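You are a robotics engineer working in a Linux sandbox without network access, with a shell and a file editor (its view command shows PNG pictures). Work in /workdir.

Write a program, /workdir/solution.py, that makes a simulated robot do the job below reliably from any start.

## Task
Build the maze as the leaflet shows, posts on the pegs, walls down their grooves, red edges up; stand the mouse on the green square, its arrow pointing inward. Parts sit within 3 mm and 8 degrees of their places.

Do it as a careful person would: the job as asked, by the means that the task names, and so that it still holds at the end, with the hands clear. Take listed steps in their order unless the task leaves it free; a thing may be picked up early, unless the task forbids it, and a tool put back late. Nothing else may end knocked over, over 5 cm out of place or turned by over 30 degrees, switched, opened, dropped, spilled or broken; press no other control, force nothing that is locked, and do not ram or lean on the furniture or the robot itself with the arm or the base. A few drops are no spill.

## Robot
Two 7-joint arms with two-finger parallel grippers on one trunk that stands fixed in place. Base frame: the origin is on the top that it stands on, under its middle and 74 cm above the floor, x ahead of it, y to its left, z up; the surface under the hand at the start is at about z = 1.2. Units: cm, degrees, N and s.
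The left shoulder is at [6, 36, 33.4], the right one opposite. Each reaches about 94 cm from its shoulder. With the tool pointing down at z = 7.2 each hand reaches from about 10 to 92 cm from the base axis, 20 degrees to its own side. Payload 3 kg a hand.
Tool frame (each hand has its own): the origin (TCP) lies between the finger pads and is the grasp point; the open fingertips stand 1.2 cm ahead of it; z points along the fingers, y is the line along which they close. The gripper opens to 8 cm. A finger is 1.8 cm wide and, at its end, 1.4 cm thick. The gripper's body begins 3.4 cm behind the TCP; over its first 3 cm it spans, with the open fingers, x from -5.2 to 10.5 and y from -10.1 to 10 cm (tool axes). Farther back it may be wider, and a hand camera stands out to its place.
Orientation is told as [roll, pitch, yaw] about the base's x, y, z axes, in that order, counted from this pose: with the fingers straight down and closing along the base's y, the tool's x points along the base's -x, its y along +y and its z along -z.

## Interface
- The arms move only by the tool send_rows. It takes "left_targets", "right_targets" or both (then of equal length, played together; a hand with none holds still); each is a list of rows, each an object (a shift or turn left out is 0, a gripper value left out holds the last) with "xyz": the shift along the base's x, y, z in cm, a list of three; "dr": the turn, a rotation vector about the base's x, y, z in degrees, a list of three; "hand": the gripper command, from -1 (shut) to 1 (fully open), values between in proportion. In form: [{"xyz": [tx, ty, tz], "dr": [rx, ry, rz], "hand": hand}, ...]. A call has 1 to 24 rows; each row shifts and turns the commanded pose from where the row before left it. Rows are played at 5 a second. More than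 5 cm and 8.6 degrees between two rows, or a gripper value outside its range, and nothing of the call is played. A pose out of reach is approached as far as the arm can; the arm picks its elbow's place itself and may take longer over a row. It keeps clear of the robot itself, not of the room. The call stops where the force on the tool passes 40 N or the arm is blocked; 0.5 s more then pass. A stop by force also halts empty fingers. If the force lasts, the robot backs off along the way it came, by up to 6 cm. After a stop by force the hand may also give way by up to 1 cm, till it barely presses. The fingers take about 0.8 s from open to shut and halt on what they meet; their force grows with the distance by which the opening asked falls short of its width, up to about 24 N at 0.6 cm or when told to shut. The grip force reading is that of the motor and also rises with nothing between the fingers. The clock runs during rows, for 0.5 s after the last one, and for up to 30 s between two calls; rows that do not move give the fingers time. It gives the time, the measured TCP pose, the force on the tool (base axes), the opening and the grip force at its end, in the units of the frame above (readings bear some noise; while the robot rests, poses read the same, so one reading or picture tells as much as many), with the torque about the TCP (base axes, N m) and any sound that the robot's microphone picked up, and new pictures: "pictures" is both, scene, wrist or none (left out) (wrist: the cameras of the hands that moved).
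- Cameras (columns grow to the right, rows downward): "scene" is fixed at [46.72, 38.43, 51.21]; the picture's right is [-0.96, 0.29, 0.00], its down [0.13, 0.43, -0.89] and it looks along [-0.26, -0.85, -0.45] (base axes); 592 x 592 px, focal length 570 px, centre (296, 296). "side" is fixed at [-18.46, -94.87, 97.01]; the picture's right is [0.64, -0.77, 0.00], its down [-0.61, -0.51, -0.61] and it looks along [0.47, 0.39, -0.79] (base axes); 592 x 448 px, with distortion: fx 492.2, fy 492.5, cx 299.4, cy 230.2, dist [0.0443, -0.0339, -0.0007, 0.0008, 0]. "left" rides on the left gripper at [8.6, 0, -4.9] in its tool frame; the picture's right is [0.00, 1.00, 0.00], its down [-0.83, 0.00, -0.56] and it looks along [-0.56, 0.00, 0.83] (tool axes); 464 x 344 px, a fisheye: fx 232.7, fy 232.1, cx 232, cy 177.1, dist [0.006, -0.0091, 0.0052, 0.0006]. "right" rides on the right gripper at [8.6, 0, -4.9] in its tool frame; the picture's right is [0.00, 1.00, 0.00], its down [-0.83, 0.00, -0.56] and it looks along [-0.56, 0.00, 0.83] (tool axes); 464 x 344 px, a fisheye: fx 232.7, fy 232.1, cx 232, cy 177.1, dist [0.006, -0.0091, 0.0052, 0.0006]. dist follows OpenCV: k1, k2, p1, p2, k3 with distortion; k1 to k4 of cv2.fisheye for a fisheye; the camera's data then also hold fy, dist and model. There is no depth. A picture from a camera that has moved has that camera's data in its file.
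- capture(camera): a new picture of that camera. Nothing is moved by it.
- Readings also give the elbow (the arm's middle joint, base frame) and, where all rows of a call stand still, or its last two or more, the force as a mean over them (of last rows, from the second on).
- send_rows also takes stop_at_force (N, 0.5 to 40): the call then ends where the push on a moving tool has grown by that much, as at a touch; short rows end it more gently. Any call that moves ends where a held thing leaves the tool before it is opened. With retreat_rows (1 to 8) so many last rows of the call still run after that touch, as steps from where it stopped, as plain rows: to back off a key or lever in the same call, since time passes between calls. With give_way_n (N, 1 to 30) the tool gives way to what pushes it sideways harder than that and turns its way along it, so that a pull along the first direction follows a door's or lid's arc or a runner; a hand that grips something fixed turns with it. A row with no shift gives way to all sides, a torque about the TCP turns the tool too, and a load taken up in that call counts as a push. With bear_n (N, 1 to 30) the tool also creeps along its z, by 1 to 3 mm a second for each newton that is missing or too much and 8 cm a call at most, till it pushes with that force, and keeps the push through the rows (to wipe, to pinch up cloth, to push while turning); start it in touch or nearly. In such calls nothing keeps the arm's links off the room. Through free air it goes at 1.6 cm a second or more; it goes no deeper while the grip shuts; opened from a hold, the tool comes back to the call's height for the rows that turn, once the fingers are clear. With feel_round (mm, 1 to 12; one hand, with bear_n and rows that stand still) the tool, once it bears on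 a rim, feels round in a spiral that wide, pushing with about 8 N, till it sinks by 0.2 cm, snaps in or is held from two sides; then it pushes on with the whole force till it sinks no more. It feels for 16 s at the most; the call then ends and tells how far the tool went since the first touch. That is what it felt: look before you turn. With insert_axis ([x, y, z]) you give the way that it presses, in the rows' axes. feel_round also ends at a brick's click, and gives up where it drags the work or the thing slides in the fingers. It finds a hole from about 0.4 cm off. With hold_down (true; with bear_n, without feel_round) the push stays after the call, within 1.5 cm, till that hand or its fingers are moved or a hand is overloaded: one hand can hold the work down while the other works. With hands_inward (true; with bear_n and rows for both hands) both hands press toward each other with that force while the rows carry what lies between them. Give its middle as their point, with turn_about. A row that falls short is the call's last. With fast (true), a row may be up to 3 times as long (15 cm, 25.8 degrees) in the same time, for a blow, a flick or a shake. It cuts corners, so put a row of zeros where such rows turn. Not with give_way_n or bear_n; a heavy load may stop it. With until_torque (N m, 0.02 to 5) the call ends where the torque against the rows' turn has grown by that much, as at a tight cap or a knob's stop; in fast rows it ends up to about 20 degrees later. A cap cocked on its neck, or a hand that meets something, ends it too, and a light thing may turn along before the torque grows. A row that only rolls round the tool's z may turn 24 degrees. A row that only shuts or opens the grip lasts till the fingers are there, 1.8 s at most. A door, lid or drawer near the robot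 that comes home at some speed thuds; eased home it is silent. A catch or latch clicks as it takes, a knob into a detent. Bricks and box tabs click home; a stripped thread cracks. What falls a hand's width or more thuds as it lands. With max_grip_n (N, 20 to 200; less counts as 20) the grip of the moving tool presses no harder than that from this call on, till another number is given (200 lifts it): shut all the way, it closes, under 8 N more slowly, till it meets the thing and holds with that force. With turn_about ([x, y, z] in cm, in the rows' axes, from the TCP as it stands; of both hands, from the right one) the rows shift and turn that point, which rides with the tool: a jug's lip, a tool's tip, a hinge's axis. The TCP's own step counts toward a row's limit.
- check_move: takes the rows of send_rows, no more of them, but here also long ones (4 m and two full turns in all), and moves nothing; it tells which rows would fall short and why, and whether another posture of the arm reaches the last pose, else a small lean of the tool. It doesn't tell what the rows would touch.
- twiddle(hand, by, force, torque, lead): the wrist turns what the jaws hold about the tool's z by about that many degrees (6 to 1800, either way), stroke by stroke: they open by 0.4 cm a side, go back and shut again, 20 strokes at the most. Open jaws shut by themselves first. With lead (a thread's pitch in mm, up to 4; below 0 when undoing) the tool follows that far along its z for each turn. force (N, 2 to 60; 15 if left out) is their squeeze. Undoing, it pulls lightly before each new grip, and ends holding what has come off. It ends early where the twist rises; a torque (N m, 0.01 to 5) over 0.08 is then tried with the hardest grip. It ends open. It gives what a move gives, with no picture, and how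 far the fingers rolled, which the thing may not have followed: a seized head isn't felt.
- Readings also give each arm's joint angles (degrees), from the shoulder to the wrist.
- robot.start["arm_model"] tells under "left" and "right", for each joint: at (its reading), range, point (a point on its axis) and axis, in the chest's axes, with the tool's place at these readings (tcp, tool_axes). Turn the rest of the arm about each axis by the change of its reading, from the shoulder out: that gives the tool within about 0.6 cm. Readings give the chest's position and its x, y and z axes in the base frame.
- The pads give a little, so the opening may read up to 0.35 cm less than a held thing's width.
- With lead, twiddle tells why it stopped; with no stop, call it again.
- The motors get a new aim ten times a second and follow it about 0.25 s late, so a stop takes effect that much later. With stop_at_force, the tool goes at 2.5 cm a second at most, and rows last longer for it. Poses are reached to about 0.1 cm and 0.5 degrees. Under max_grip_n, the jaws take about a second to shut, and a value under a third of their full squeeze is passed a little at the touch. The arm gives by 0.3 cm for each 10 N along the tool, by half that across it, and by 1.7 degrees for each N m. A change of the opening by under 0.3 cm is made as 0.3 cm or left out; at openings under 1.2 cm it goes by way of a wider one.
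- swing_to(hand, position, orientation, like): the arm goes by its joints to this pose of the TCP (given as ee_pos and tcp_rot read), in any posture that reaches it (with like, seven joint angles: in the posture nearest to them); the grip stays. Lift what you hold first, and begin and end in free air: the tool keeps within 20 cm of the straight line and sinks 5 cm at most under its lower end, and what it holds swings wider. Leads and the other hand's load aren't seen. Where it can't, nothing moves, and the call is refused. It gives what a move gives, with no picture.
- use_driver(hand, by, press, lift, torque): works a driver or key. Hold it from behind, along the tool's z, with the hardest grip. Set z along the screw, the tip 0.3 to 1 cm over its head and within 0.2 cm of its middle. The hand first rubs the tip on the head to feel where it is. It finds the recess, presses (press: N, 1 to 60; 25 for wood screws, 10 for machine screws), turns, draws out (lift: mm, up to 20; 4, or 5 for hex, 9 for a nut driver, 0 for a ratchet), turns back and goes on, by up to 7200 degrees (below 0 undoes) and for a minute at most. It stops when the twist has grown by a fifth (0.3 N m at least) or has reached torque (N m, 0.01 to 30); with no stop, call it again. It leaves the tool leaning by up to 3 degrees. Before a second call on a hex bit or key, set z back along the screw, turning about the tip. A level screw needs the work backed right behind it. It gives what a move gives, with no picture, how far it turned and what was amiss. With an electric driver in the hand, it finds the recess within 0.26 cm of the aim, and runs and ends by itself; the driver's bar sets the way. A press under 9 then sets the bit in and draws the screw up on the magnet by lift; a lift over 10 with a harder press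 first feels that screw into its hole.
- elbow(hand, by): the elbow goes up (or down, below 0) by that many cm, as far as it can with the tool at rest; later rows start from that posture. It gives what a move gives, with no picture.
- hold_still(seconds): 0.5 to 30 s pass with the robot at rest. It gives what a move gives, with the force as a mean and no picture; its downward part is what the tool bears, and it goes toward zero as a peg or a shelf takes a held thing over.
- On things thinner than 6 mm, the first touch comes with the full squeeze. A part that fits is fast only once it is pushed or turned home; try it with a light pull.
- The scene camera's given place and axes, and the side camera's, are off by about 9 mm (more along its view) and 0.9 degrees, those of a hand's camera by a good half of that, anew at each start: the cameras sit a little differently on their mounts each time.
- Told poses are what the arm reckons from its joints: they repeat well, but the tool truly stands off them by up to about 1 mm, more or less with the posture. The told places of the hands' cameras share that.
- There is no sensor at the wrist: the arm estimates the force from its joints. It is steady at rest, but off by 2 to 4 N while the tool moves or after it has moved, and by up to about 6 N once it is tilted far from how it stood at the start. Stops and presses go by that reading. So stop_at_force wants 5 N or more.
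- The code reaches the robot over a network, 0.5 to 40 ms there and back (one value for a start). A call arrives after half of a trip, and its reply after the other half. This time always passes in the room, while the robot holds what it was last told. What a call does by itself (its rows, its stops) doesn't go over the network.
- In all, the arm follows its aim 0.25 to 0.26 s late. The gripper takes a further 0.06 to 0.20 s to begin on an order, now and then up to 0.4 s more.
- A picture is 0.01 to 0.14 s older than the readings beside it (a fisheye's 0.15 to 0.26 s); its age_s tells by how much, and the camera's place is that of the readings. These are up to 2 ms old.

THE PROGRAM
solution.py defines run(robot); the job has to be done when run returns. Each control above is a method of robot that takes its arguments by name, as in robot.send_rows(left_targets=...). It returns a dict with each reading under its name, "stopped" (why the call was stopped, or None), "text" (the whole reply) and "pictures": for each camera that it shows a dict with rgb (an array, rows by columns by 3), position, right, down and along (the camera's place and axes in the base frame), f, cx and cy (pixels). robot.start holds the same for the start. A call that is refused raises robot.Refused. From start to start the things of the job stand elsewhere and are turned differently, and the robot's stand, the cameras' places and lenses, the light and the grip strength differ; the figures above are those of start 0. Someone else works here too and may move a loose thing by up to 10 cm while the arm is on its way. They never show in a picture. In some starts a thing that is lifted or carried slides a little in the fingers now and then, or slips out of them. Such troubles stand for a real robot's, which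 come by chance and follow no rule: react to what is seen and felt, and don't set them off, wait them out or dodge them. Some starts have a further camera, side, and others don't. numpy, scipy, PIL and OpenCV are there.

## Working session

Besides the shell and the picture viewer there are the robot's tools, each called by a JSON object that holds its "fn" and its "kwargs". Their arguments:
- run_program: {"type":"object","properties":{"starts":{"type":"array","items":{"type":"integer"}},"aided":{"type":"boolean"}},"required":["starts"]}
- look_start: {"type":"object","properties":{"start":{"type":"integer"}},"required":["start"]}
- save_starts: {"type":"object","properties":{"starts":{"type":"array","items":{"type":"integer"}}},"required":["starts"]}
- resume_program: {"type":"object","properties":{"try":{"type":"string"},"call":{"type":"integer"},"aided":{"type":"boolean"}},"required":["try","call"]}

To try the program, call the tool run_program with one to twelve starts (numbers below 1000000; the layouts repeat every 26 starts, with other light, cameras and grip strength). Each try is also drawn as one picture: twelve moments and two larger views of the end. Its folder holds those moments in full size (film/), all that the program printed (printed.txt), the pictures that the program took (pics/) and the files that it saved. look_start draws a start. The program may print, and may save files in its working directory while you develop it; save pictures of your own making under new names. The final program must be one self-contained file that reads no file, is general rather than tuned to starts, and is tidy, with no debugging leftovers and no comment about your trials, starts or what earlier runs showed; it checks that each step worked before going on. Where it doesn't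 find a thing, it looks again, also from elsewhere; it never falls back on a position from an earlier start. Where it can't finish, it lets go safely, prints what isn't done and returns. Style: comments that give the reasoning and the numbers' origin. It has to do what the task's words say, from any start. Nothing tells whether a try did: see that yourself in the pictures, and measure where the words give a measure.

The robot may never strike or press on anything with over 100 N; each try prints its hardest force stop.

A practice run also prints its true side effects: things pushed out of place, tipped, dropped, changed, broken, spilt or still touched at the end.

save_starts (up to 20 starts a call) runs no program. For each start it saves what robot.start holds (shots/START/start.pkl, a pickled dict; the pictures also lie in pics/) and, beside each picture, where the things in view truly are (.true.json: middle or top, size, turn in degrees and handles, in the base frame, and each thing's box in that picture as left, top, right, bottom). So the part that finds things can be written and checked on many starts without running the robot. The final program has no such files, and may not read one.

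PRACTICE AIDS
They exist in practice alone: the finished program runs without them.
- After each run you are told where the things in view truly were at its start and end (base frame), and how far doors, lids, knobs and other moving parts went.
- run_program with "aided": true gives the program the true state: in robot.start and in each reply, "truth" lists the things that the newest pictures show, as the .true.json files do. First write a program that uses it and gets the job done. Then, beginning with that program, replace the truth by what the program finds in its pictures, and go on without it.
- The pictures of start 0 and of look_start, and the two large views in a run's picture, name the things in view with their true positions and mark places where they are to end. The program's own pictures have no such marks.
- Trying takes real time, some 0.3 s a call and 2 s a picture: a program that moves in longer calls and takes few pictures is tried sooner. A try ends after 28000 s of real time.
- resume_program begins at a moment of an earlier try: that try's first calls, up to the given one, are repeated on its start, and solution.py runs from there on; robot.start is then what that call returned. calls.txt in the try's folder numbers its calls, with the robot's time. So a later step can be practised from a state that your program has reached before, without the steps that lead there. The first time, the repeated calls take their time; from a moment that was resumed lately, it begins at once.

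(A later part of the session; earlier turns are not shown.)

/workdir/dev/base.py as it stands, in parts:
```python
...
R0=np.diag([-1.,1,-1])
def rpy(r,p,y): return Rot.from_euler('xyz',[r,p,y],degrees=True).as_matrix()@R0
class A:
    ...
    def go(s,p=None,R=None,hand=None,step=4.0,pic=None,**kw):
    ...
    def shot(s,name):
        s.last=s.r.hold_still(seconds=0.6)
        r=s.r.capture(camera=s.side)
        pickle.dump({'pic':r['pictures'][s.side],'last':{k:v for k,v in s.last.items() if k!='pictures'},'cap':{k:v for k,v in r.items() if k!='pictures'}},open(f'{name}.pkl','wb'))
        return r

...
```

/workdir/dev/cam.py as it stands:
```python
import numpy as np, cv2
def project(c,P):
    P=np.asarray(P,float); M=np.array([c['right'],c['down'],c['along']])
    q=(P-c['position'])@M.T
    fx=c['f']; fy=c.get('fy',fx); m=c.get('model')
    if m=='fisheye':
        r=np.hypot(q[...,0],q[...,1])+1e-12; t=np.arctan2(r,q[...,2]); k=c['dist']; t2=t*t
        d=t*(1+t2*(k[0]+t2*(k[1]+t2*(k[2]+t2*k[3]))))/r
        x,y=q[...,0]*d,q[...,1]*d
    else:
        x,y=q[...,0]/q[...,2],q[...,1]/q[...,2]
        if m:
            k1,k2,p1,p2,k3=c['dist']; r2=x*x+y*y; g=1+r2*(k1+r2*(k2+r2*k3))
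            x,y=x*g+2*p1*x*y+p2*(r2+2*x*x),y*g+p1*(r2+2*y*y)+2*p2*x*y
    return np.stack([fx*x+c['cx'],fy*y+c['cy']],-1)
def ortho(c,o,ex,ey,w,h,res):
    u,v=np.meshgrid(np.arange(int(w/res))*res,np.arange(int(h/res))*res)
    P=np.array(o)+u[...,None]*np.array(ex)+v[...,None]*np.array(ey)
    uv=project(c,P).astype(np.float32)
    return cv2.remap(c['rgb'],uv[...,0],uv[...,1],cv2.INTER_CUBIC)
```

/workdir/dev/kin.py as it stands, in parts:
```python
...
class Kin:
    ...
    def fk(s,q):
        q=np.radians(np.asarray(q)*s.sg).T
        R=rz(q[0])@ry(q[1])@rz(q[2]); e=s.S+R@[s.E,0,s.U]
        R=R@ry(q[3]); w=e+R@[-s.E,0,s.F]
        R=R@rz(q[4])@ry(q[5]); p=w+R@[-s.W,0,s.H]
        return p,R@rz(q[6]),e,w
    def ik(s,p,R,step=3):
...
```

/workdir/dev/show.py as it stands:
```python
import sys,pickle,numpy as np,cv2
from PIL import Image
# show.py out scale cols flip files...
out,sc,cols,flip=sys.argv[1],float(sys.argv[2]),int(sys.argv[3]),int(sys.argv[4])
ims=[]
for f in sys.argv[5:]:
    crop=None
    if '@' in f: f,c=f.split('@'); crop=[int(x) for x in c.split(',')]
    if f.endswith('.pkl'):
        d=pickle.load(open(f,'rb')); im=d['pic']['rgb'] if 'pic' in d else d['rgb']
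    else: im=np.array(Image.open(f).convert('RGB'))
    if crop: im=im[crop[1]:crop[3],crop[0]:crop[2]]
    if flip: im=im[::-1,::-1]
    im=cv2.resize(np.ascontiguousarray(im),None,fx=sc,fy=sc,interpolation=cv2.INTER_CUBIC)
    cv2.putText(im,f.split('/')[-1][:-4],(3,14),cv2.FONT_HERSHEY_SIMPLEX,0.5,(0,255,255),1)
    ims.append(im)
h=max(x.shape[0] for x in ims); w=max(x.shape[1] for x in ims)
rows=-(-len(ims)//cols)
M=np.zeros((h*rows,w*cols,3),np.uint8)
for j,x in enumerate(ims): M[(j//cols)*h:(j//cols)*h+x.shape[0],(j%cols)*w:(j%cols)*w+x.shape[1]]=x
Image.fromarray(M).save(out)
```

View /workdir/view/a.png

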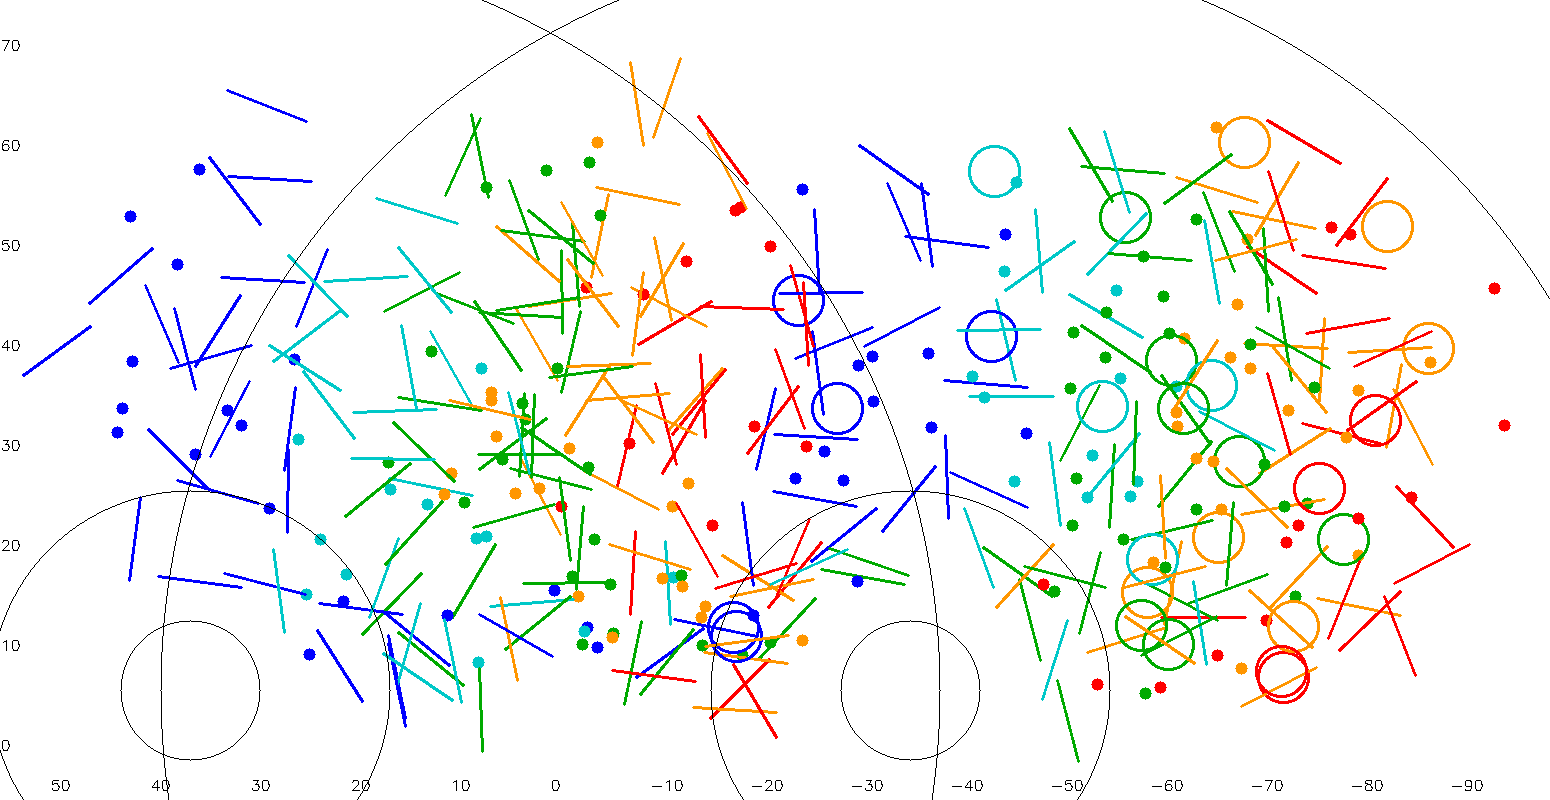

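```bash
cd /workdir && cat > dev/truth.py <<'E'
import numpy as np, glob, json
YC={0:-49,1:-39,2:-29,3:-39,4:-19,5:-29,6:1,7:-29,8:-39,9:1,10:-49,11:1,12:-29,13:-19,14:-39,15:-29,16:1,17:-19,18:-49,19:-29,20:-39,21:-49,22:-29,23:1,24:-39,25:-19}
def things(i):
    Tt={}
    for f in glob.glob(f'/workdir/shots/{i%26}/pics/*.true.json'):
        for t in json.load(open(f))['things']: Tt[(t['name'],tuple(t['centre']))]=t
    return [(t['name'].split()[1],t['centre'][0],t['centre'][1],t['yaw']) for t in Tt.values()]
E
cat > dev/t2.py <<'E'
import sys; sys.path.insert(0,'dev')
from truth import *
out=[];gaps=[]
def outline(k,x,y,a):
    h={'wall':(4.25,.5),'post':(.8,.8),'mouse':(2.3,2.85)}[k]; t=np.linspace(-1,1,30)
    P=np.vstack([np.c_[t*h[0],0*t+s*h[1]] for s in (1,-1)]+[np.c_[0*t+s*h[0],t*h[1]] for s in (1,-1)]); a=np.radians(a)
    return P@np.array([[np.cos(a),np.sin(a)],[-np.sin(a),np.cos(a)]])+[x,y]
for i in range(26):
    Tt=things(i)
    for k,x,y,a in Tt:
        dr=np.hypot(x-6,y+36); dl=np.hypot(x-6,y-36)
        if dr<21 and dl>62: out.append((round(dr,1),i,k,x,y,a,'dl %.0f'%dl,'rel %.0f'%((a-np.degrees(np.arctan2(y+36,x-6))+90)%180-90)))
        if dl<21 and dr>62: out.append((round(dl,1),i,k,x,y,a,'LEFT dr %.0f'%dr,'rel %.0f'%((a-np.degrees(np.arctan2(y-36,x-6))+90)%180-90)))
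    for m,A in enumerate(Tt):
        for B in Tt[:m]: gaps.append((round(np.linalg.norm(outline(*A)[:,None]-outline(*B),axis=2).min(),1),i,A[0],B[0]))
for o in sorted(out): print(*o)
print(sorted(gaps)[:8])
E
python3 dev/t2.py
```

```text
10.8 16 wall 16.8 35.0 -98.0 LEFT dr 72 rel 87
12.1 11 post 16.9 -30.7 -3.0 dl 68 rel -29
12.2 2 wall 17.3 -31.3 -100.0 dl 68 rel 57
13.0 11 wall 16.6 28.5 76.0 LEFT dr 65 rel -69
13.3 17 wall 15.9 27.1 8.0 LEFT dr 64 rel 50
13.4 19 wall 18.8 -31.9 -109.0 dl 69 rel 53
13.9 2 wall 13.0 -48.0 -165.0 dl 84 rel 75
14.8 13 wall 9.0 -50.5 162.0 dl 87 rel 60
15.8 25 wall 20.2 -42.9 -160.0 dl 80 rel 46
15.9 25 wall 18.3 -25.9 115.0 dl 63 rel 76
16.0 5 wall 17.8 -46.8 -125.0 dl 84 rel -83
16.1 9 wall 21.1 41.5 172.0 LEFT dr 79 rel -28
16.1 22 wall 2.9 -51.8 -165.0 dl 88 rel -64
16.2 8 wall 17.4 -47.5 -42.0 dl 84 rel 3
16.8 16 wall 21.5 -29.4 -50.0 dl 67 rel -73
17.0 10 post 16.6 -49.3 -116.0 dl 86 rel -65
17.5 7 post 15.9 -50.4 -67.0 dl 87 rel -12
18.7 18 post 6.6 -54.7 -41.0 dl 91 rel 47
19.1 6 wall 25.1 -35.9 -40.0 dl 74 rel -40
19.2 22 wall 17.3 -51.5 76.0 dl 88 rel -50
19.8 16 post 24.2 28.1 -168.0 LEFT dr 67 rel 35
20.0 6 wall 25.8 33.2 -106.0 LEFT dr 72 rel 82
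20.4 12 wall 15.7 -54.0 -15.0 dl 91 rel 47
[(np.float64(1.6), 22, 'wall', 'wall'), (np.float64(1.7), 7, 'wall', 'wall'), (np.float64(1.8), 23, 'wall', 'post'), (np.float64(1.9), 7, 'wall', 'post'), (np.float64(1.9), 11, 'mouse', 'post'), (np.float64(2.0), 16, 'wall', 'post'), (np.float64(2.1), 20, 'wall', 'wall'), (np.float64(2.2), 5, 'wall', 'wall')]
```

```bash
cd /workdir && cat dev/kin.py dev/base.py > solution.py; cat >> solution.py <<'E'
def swing(a,p,R):
    k=Kin(a.side); Q=k.ik(np.array(p,float),R); q0=np.array(a.last[a.side+'_joint angles'])
    m=np.minimum(Q-k.rng[:,0],k.rng[:,1]-Q).min(1); e=k.fk(Q)[2]
    c=np.abs(Q-q0).sum(1)/100-np.minimum(m,15)/5-e[:,2]/10
    q=Q[c.argmin()]
    a.last=a.r.swing_to(hand=a.side,position=list(map(float,p)),orientation=Rot.from_matrix(R@R0.T).as_euler('xyz',degrees=True).tolist(),like=q.tolist())
    a.p,a.R=np.array(p,float),R
    print('swing',np.round(q,1),a.last[a.side+'_joint angles'],a.last['t'],a.last['stopped'])
def grip(a,w):
    a.last=a.r.send_rows(**{a.side+'_targets':[{'hand':w/4-1}]}); print('grip',w,a.last[a.side+'_grip_width'],a.last[a.side+'_finger_force'],a.last['t'])
def run(robot):
    a=A(robot,'right'); l=A(robot,'left')
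    Rl=Rot.from_euler('x',-56,degrees=True).as_matrix()@rpy(0,0,-90)
    swing(l,[45,10,32],Rl)
    swing(a,[45,-10,25],rpy(0,0,0)); l.shot('h0')
    swing(a,[45,-10,25],rpy(0,0,-90)); l.shot('h1')
    a.go([45,-3,28]); l.shot('h2')
    grip(a,1.6); l.shot('h3'); a.shot('h3r')
    grip(a,3)
    swing(a,[51.6,-80,14],rpy(0,0,-19))
    a.go([51.6,-80,6]); a.shot('p0'); a.go([51.6,-80,2.7],step=1); a.shot('p1'); grip(a,0); a.shot('p2'); a.go([51.6,-80,14]); a.shot('p3')
    swing(a,[45,-1,29],rpy(0,0,-90)); l.shot('p4'); a.shot('p5')
    swing(a,[45,-1,28],Rot.from_euler('x',80,degrees=True).as_matrix()@rpy(0,0,90)); l.shot('p6')
    a.go([45,3,27]); l.shot('p7')
    a.go([45,-5,28]); 
    swing(a,[51.6,-80,14],rpy(0,0,-19)); a.go([51.6,-80,2.7],step=1); grip(a,3); a.go([51.6,-80,14])
    swing(a,[31.6,-79.3,14],rpy(0,0,-105)); a.go([31.6,-79.3,2.7],step=2); a.shot('w0'); grip(a,0); a.shot('w1'); a.go([31.6,-79.3,14]); a.shot('w2')
    swing(a,[45,-1,29],rpy(0,0,0)); l.shot('w3')
    a.go([45,-3,29],rpy(0,0,-90)); a.go([45,0,29]); l.shot('w4')
E
```

```text
(no output)
```

{"fn": "run_program", "kwargs": {"starts": [0]}}

```text
start 0: the program crashed; ended at 38 s after 35 calls; force stops 0; side effects: mz post0 is still touched; picture: runs/006_start0/film.png
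truly, at the start (base frame, cm): maze post middle [51.6, -80.0, 1.8], turned -19.0 degrees; maze post middle [30.4, -25.6, 1.8], turned -57.0 degrees; maze post middle [20.8, -73.6, 1.8], turned 103.0 degrees; maze post middle [54.2, -19.0, 1.8], turned 35.0 degrees; maze post middle [46.2, -94.4, 1.8], turned 18.0 degrees; maze post middle [50.4, -22.0, 1.8], turned 39.0 degrees; maze wall middle [6.1, -19.0, 1.8], turned 135.0 degrees; maze wall middle [48.0, -73.2, 1.8], turned 56.0 degrees; maze wall middle [17.7, -8.3, 1.8], turned -4.0 degrees; maze wall middle [13.3, -65.3, 1.8], turned 90.0 degrees; maze wall middle [17.5, -24.5, 1.8], turned 141.0 degrees; maze wall middle [18.6, -88.2, 1.8], turned -62.0 degrees; maze wall middle [30.4, -7.7, 1.8], turned -13.0 degrees; maze wall middle [31.6, -79.3, 1.8], turned -105.0 degrees; maze wall middle [34.8, -14.9, 1.8], turned 140.0 degrees; robot mouse middle [7.3, -73.3, 1.1], turned -149.0 degrees
truly, at the end (base frame, cm): maze post middle [45.0, -1.0, 28.1], turned -90.0 degrees; maze post middle [30.4, -25.6, 1.8], turned -57.0 degrees; maze post middle [20.8, -73.6, 1.8], turned 103.0 degrees; maze post middle [54.2, -19.0, 1.8], turned 35.0 degrees; maze post middle [46.2, -94.4, 1.8], turned 18.0 degrees; maze post middle [50.4, -22.0, 1.8], turned 39.0 degrees; maze wall middle [6.1, -19.0, 1.8], turned 135.0 degrees; maze wall middle [48.0, -73.2, 1.8], turned 56.0 degrees; maze wall middle [17.7, -8.3, 1.8], turned -4.0 degrees; maze wall middle [13.3, -65.3, 1.8], turned 90.0 degrees; maze wall middle [17.5, -24.5, 1.8], turned 141.0 degrees; maze wall middle [18.6, -88.2, 1.8], turned -62.0 degrees; maze wall middle [30.4, -7.7, 1.8], turned -13.0 degrees; maze wall middle [31.6, -79.3, 1.8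], turned -105.0 degrees; maze wall middle [34.8, -14.9, 1.8], turned 140.0 degrees; robot mouse middle [7.3, -73.3, 1.1], turned -149.0 degrees
swing [  23.8  -16.7   -3.8  147.6   72.2   53.7 -119. ] [24.0, -16.6, -4.0, 147.5, 72.1, 53.7, -118.8] 4.6 None
swing [ 12.9  -7.5  20.7 139.9   3.6  47.2  31. ] [13.2, -7.4, 20.7, 139.7, 3.0, 47.5, 31.5] 6.5 None
swing [-39.9 -22.9  72.3 138.6  28.   52.2 103. ] [-39.1, -21.9, 71.7, 138.6, 26.5, 51.9, 104.2] 10.0 None
go [45. -3. 28.] -> [45.01, -2.97, 27.97] [0.0, -0.1, -90.0] F [0.2, -0.9, -1.2] w 8.0 0.0 j [-47.1, -27.0, 82.6, 128.3, 31.4, 59.6, 107.4] t 12.2
grip 1.6 1.62 0.1 14.7
grip 3 3.01 0.0 17.8
swing [-48.1  28.7   4.4 108.5  -3.1  43.  -23. ] [-47.7, 28.7, 3.9, 108.4, -2.8, 42.8, -23.1] 21.8 None
go [ 51.6 -80.    6. ] -> [51.65, -80.02, 5.99] [-0.1, 0.0, -19.1] F [1.3, -0.8, -2.0] w 3.01 0.1 j [-46.9, 37.6, 3.0, 107.4, -3.3, 35.0, -22.7] t 22.7
go [ 51.6 -80.    2.7] -> [51.63, -79.97, 2.69] [-0.1, -0.1, -19.1] F [0.6, -0.5, -0.9] w 3.01 0.1 j [-46.6, 41.6, 2.7, 106.3, -3.4, 32.0, -22.6] t 25.1
grip 0 1.58 23.4 27.3
go [ 51.6 -80.   14. ] -> [51.58, -79.96, 14.02] [0.0, -0.1, -19.1] F [-0.1, -0.2, -2.1] w 1.58 24.0 j [-46.9, 28.5, 3.1, 108.6, -2.2, 42.9, -23.4] t 29.6
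swing [-50.9 -36.7  84.1 124.1  40.4  66.5 103. ] [-50.8, -35.8, 84.3, 124.2, 39.5, 65.9, 103.3] 35.8 None
Traceback (most recent call last):
  File "solution.py", line 96, in run
    swing(a,[45,-1,28],Rot.from_euler('x',80,degrees=True).as_matrix()@rpy(0,0,90)); l.shot('p6')
    ~~~~~^^^^^^^^^^^^^^^^^^^^^^^^^^^^^^^^^^^^^^^^^^^^^^^^^^^^^^^^^^^^^^^^^^^^^^^^^^
  File "solution.py", line 79, in swing
    a.last=a.r.swing_to(hand=a.side,position=list(map(float,p)),orientation=Rot.from_matrix(R@R0.T).as_euler('xyz',degrees=True).tolist(),like=q.tolist())
           ~~~~~~~~~~~~^^^^^^^^^^^^^^^^^^^^^^^^^^^^^^^^^^^^^^^^^^^^^^^^^^^^^^^^^^^^^^^^^^^^^^^^^^^^^^^^^^^^^^^^^^^^^^^^^^^^^^^^^^^^^^^^^^^^^^^^^^^^^^^^^^^
Refused: it found no way there; nothing moved
```

```bash
cd /workdir; R=$(ls -d runs/* | tail -1); cut -c1-200 $R/printed.txt | grep -v '^go'; ls $R | tr '\n' ' '; python3 dev/show.py view/a.png 1.4 3 1 $R/{h0,h1,h2,h3,p4,p7,w3,w4,w2}.pkl
```

```text
swing [  23.8  -16.7   -3.8  147.6   72.2   53.7 -119. ] [24.0, -16.6, -4.0, 147.5, 72.1, 53.7, -118.8] 4.6 None
swing [ 12.9  -7.5  20.7 139.9   3.6  47.2  31. ] [13.2, -7.4, 20.7, 139.7, 3.0, 47.5, 31.5] 6.5 None
swing [-39.9 -22.9  72.3 138.6  28.   52.2 103. ] [-39.1, -21.9, 71.7, 138.6, 26.5, 51.9, 104.2] 10.0 None
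grip 1.6 1.62 0.1 14.7
grip 3 3.01 0.0 17.8
swing [-48.1  28.7   4.4 108.5  -3.1  43.  -23. ] [-47.7, 28.7, 3.9, 108.4, -2.8, 42.8, -23.1] 21.8 None
grip 0 1.58 23.4 27.3
swing [-50.9 -36.7  84.1 124.1  40.4  66.5 103. ] [-50.8, -35.8, 84.3, 124.2, 39.5, 65.9, 103.3] 35.8 None
Traceback (most recent call last):
  File "solution.py", line 96, in run
    swing(a,[45,-1,28],Rot.from_euler('x',80,degrees=True).as_matrix()@rpy(0,0,90)); l.shot('p6')
    ~~~~~^^^^^^^^^^^^^^^^^^^^^^^^^^^^^^^^^^^^^^^^^^^^^^^^^^^^^^^^^^^^^^^^^^^^^^^^^^
  File "solution.py", line 79, in swing
    a.last=a.r.swing_to(hand=a.side,position=list(map(float,p)),orientation=Rot.from_matrix(R@R0.T).as_euler('xyz',degrees=True).tolist(),like=q.tolist())
           ~~~~~~~~~~~~^^^^^^^^^^^^^^^^^^^^^^^^^^^^^^^^^^^^^^^^^^^^^^^^^^^^^^^^^^^^^^^^^^^^^^^^^^^^^^^^^^^^^^^^^^^^^^^^^^^^^^^^^^^^^^^^^^^^^^^^^^^^^^^^^^^
Refused: it found no way there; nothing moved
calls.txt film film.png h0.pkl h1.pkl h2.pkl h3.pkl h3r.pkl p0.pkl p1.pkl p2.pkl p3.pkl p4.pkl p5.pkl pics printed.txt solution.py Traceback (most recent call last):
  File "/workdir/dev/show.py", line 10, in <module>
    d=pickle.load(open(f,'rb')); im=d['pic']['rgb'] if 'pic' in d else d['rgb']
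                  ~~~~^^^^^^^^
FileNotFoundError: [Errno 2] No such file or directory: 'runs/006_start0/p7.pkl'
```

```bash
cd /workdir && R=runs/006_start0; python3 dev/show.py view/a.png 1.4 3 1 $R/{h0,h1,h2,h3,p4,h3r,p0,p1,p3}.pkl
```

```text
(no output)
```

View /workdir/view/a.png

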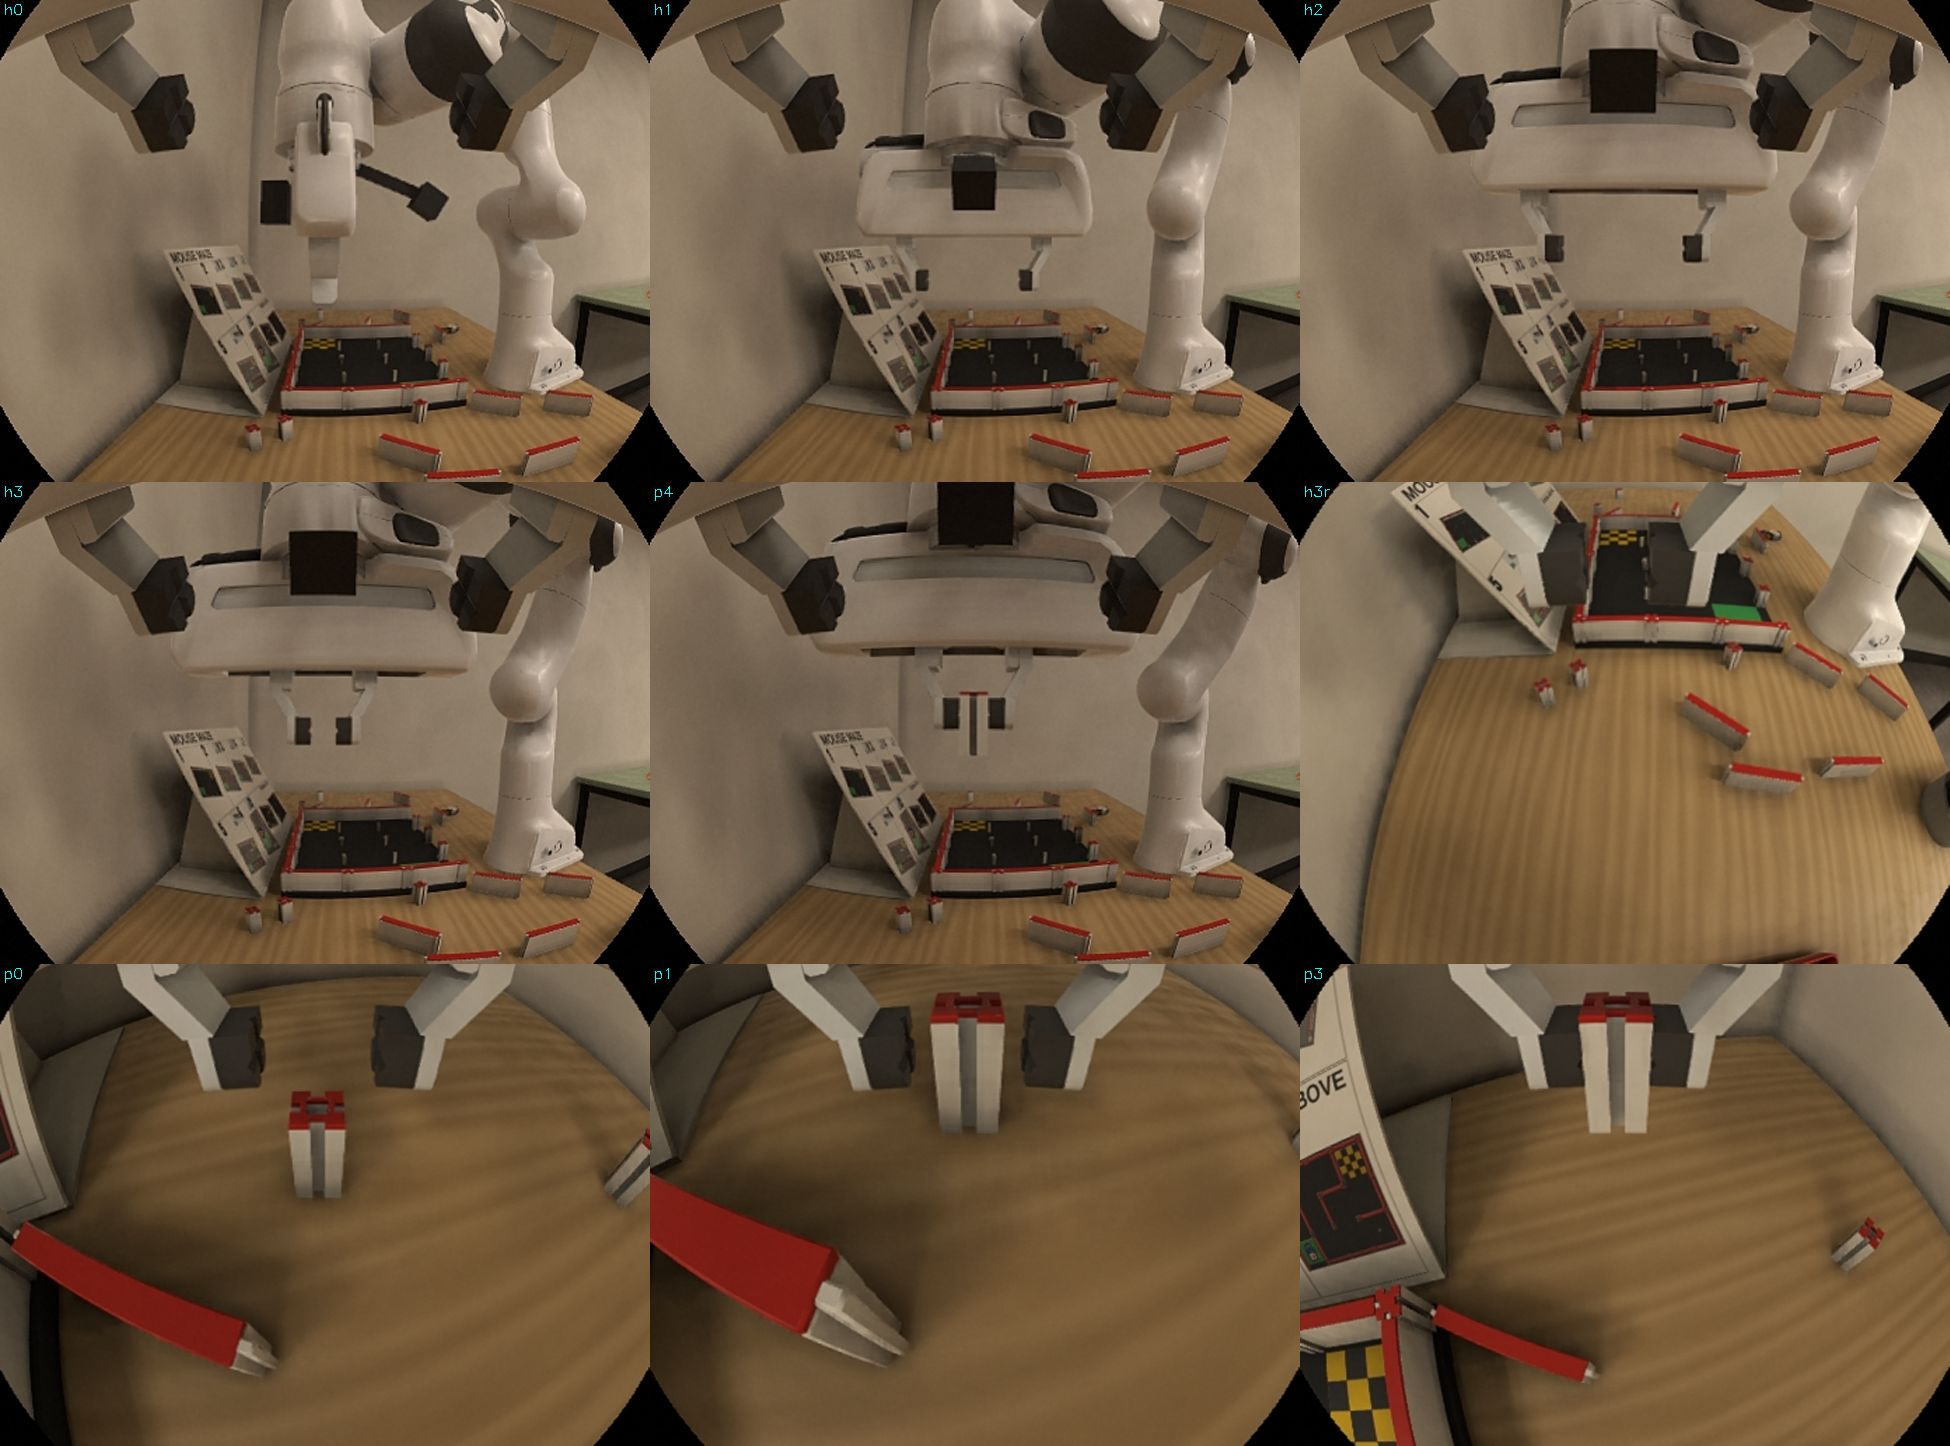

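```bash
cd /workdir && cat > dev/o2.py <<'E'
import sys; sys.path.insert(0,'dev')
from cam import *
import pickle
from PIL import Image
R='runs/006_start0/'
L=lambda n: pickle.load(open(R+n+'.pkl','rb'))['pic']
def g(im,res,x0,z0,step):
    im=im.copy()
    for k in range(-20,30,step):
        u=int((x0-k)/res); v=int((z0-k)/res)
        if 0<=u<im.shape[1]: im[::3,u]=(0,255,255); cv2.putText(im,str(k),(u,im.shape[0]-5),0,.4,(255,255,0))
        if 0<=v<im.shape[0]: im[v,::3]=(0,255,255); cv2.putText(im,str(k),(2,v),0,.4,(255,255,0))
    return im
a=g(ortho(L('h0'),[45+12,-10,25+20],[-1,0,0],[0,0,-1],24,24,0.04),.04,12,20,2)
b=g(ortho(L('h1'),[45+12,-10,25+20],[-1,0,0],[0,0,-1],24,24,0.04),.04,12,20,2)
c=g(ortho(L('p4'),[45+4.5,-0.2,29+5],[-1,0,0],[0,0,-1],9,9,0.015),.015,4.5,5,1)
Image.fromarray(np.hstack([a,b,c])).save('view/a.png')
E
python3 dev/o2.py;  R=runs/006_start0; python3 dev/show.py view/b.png 5 3 1 $R/p0.pkl@180,150,300,280 $R/p1.pkl@180,214,300,344 $R/p3.pkl@180,214,300,344
```

```text
(no output)
```

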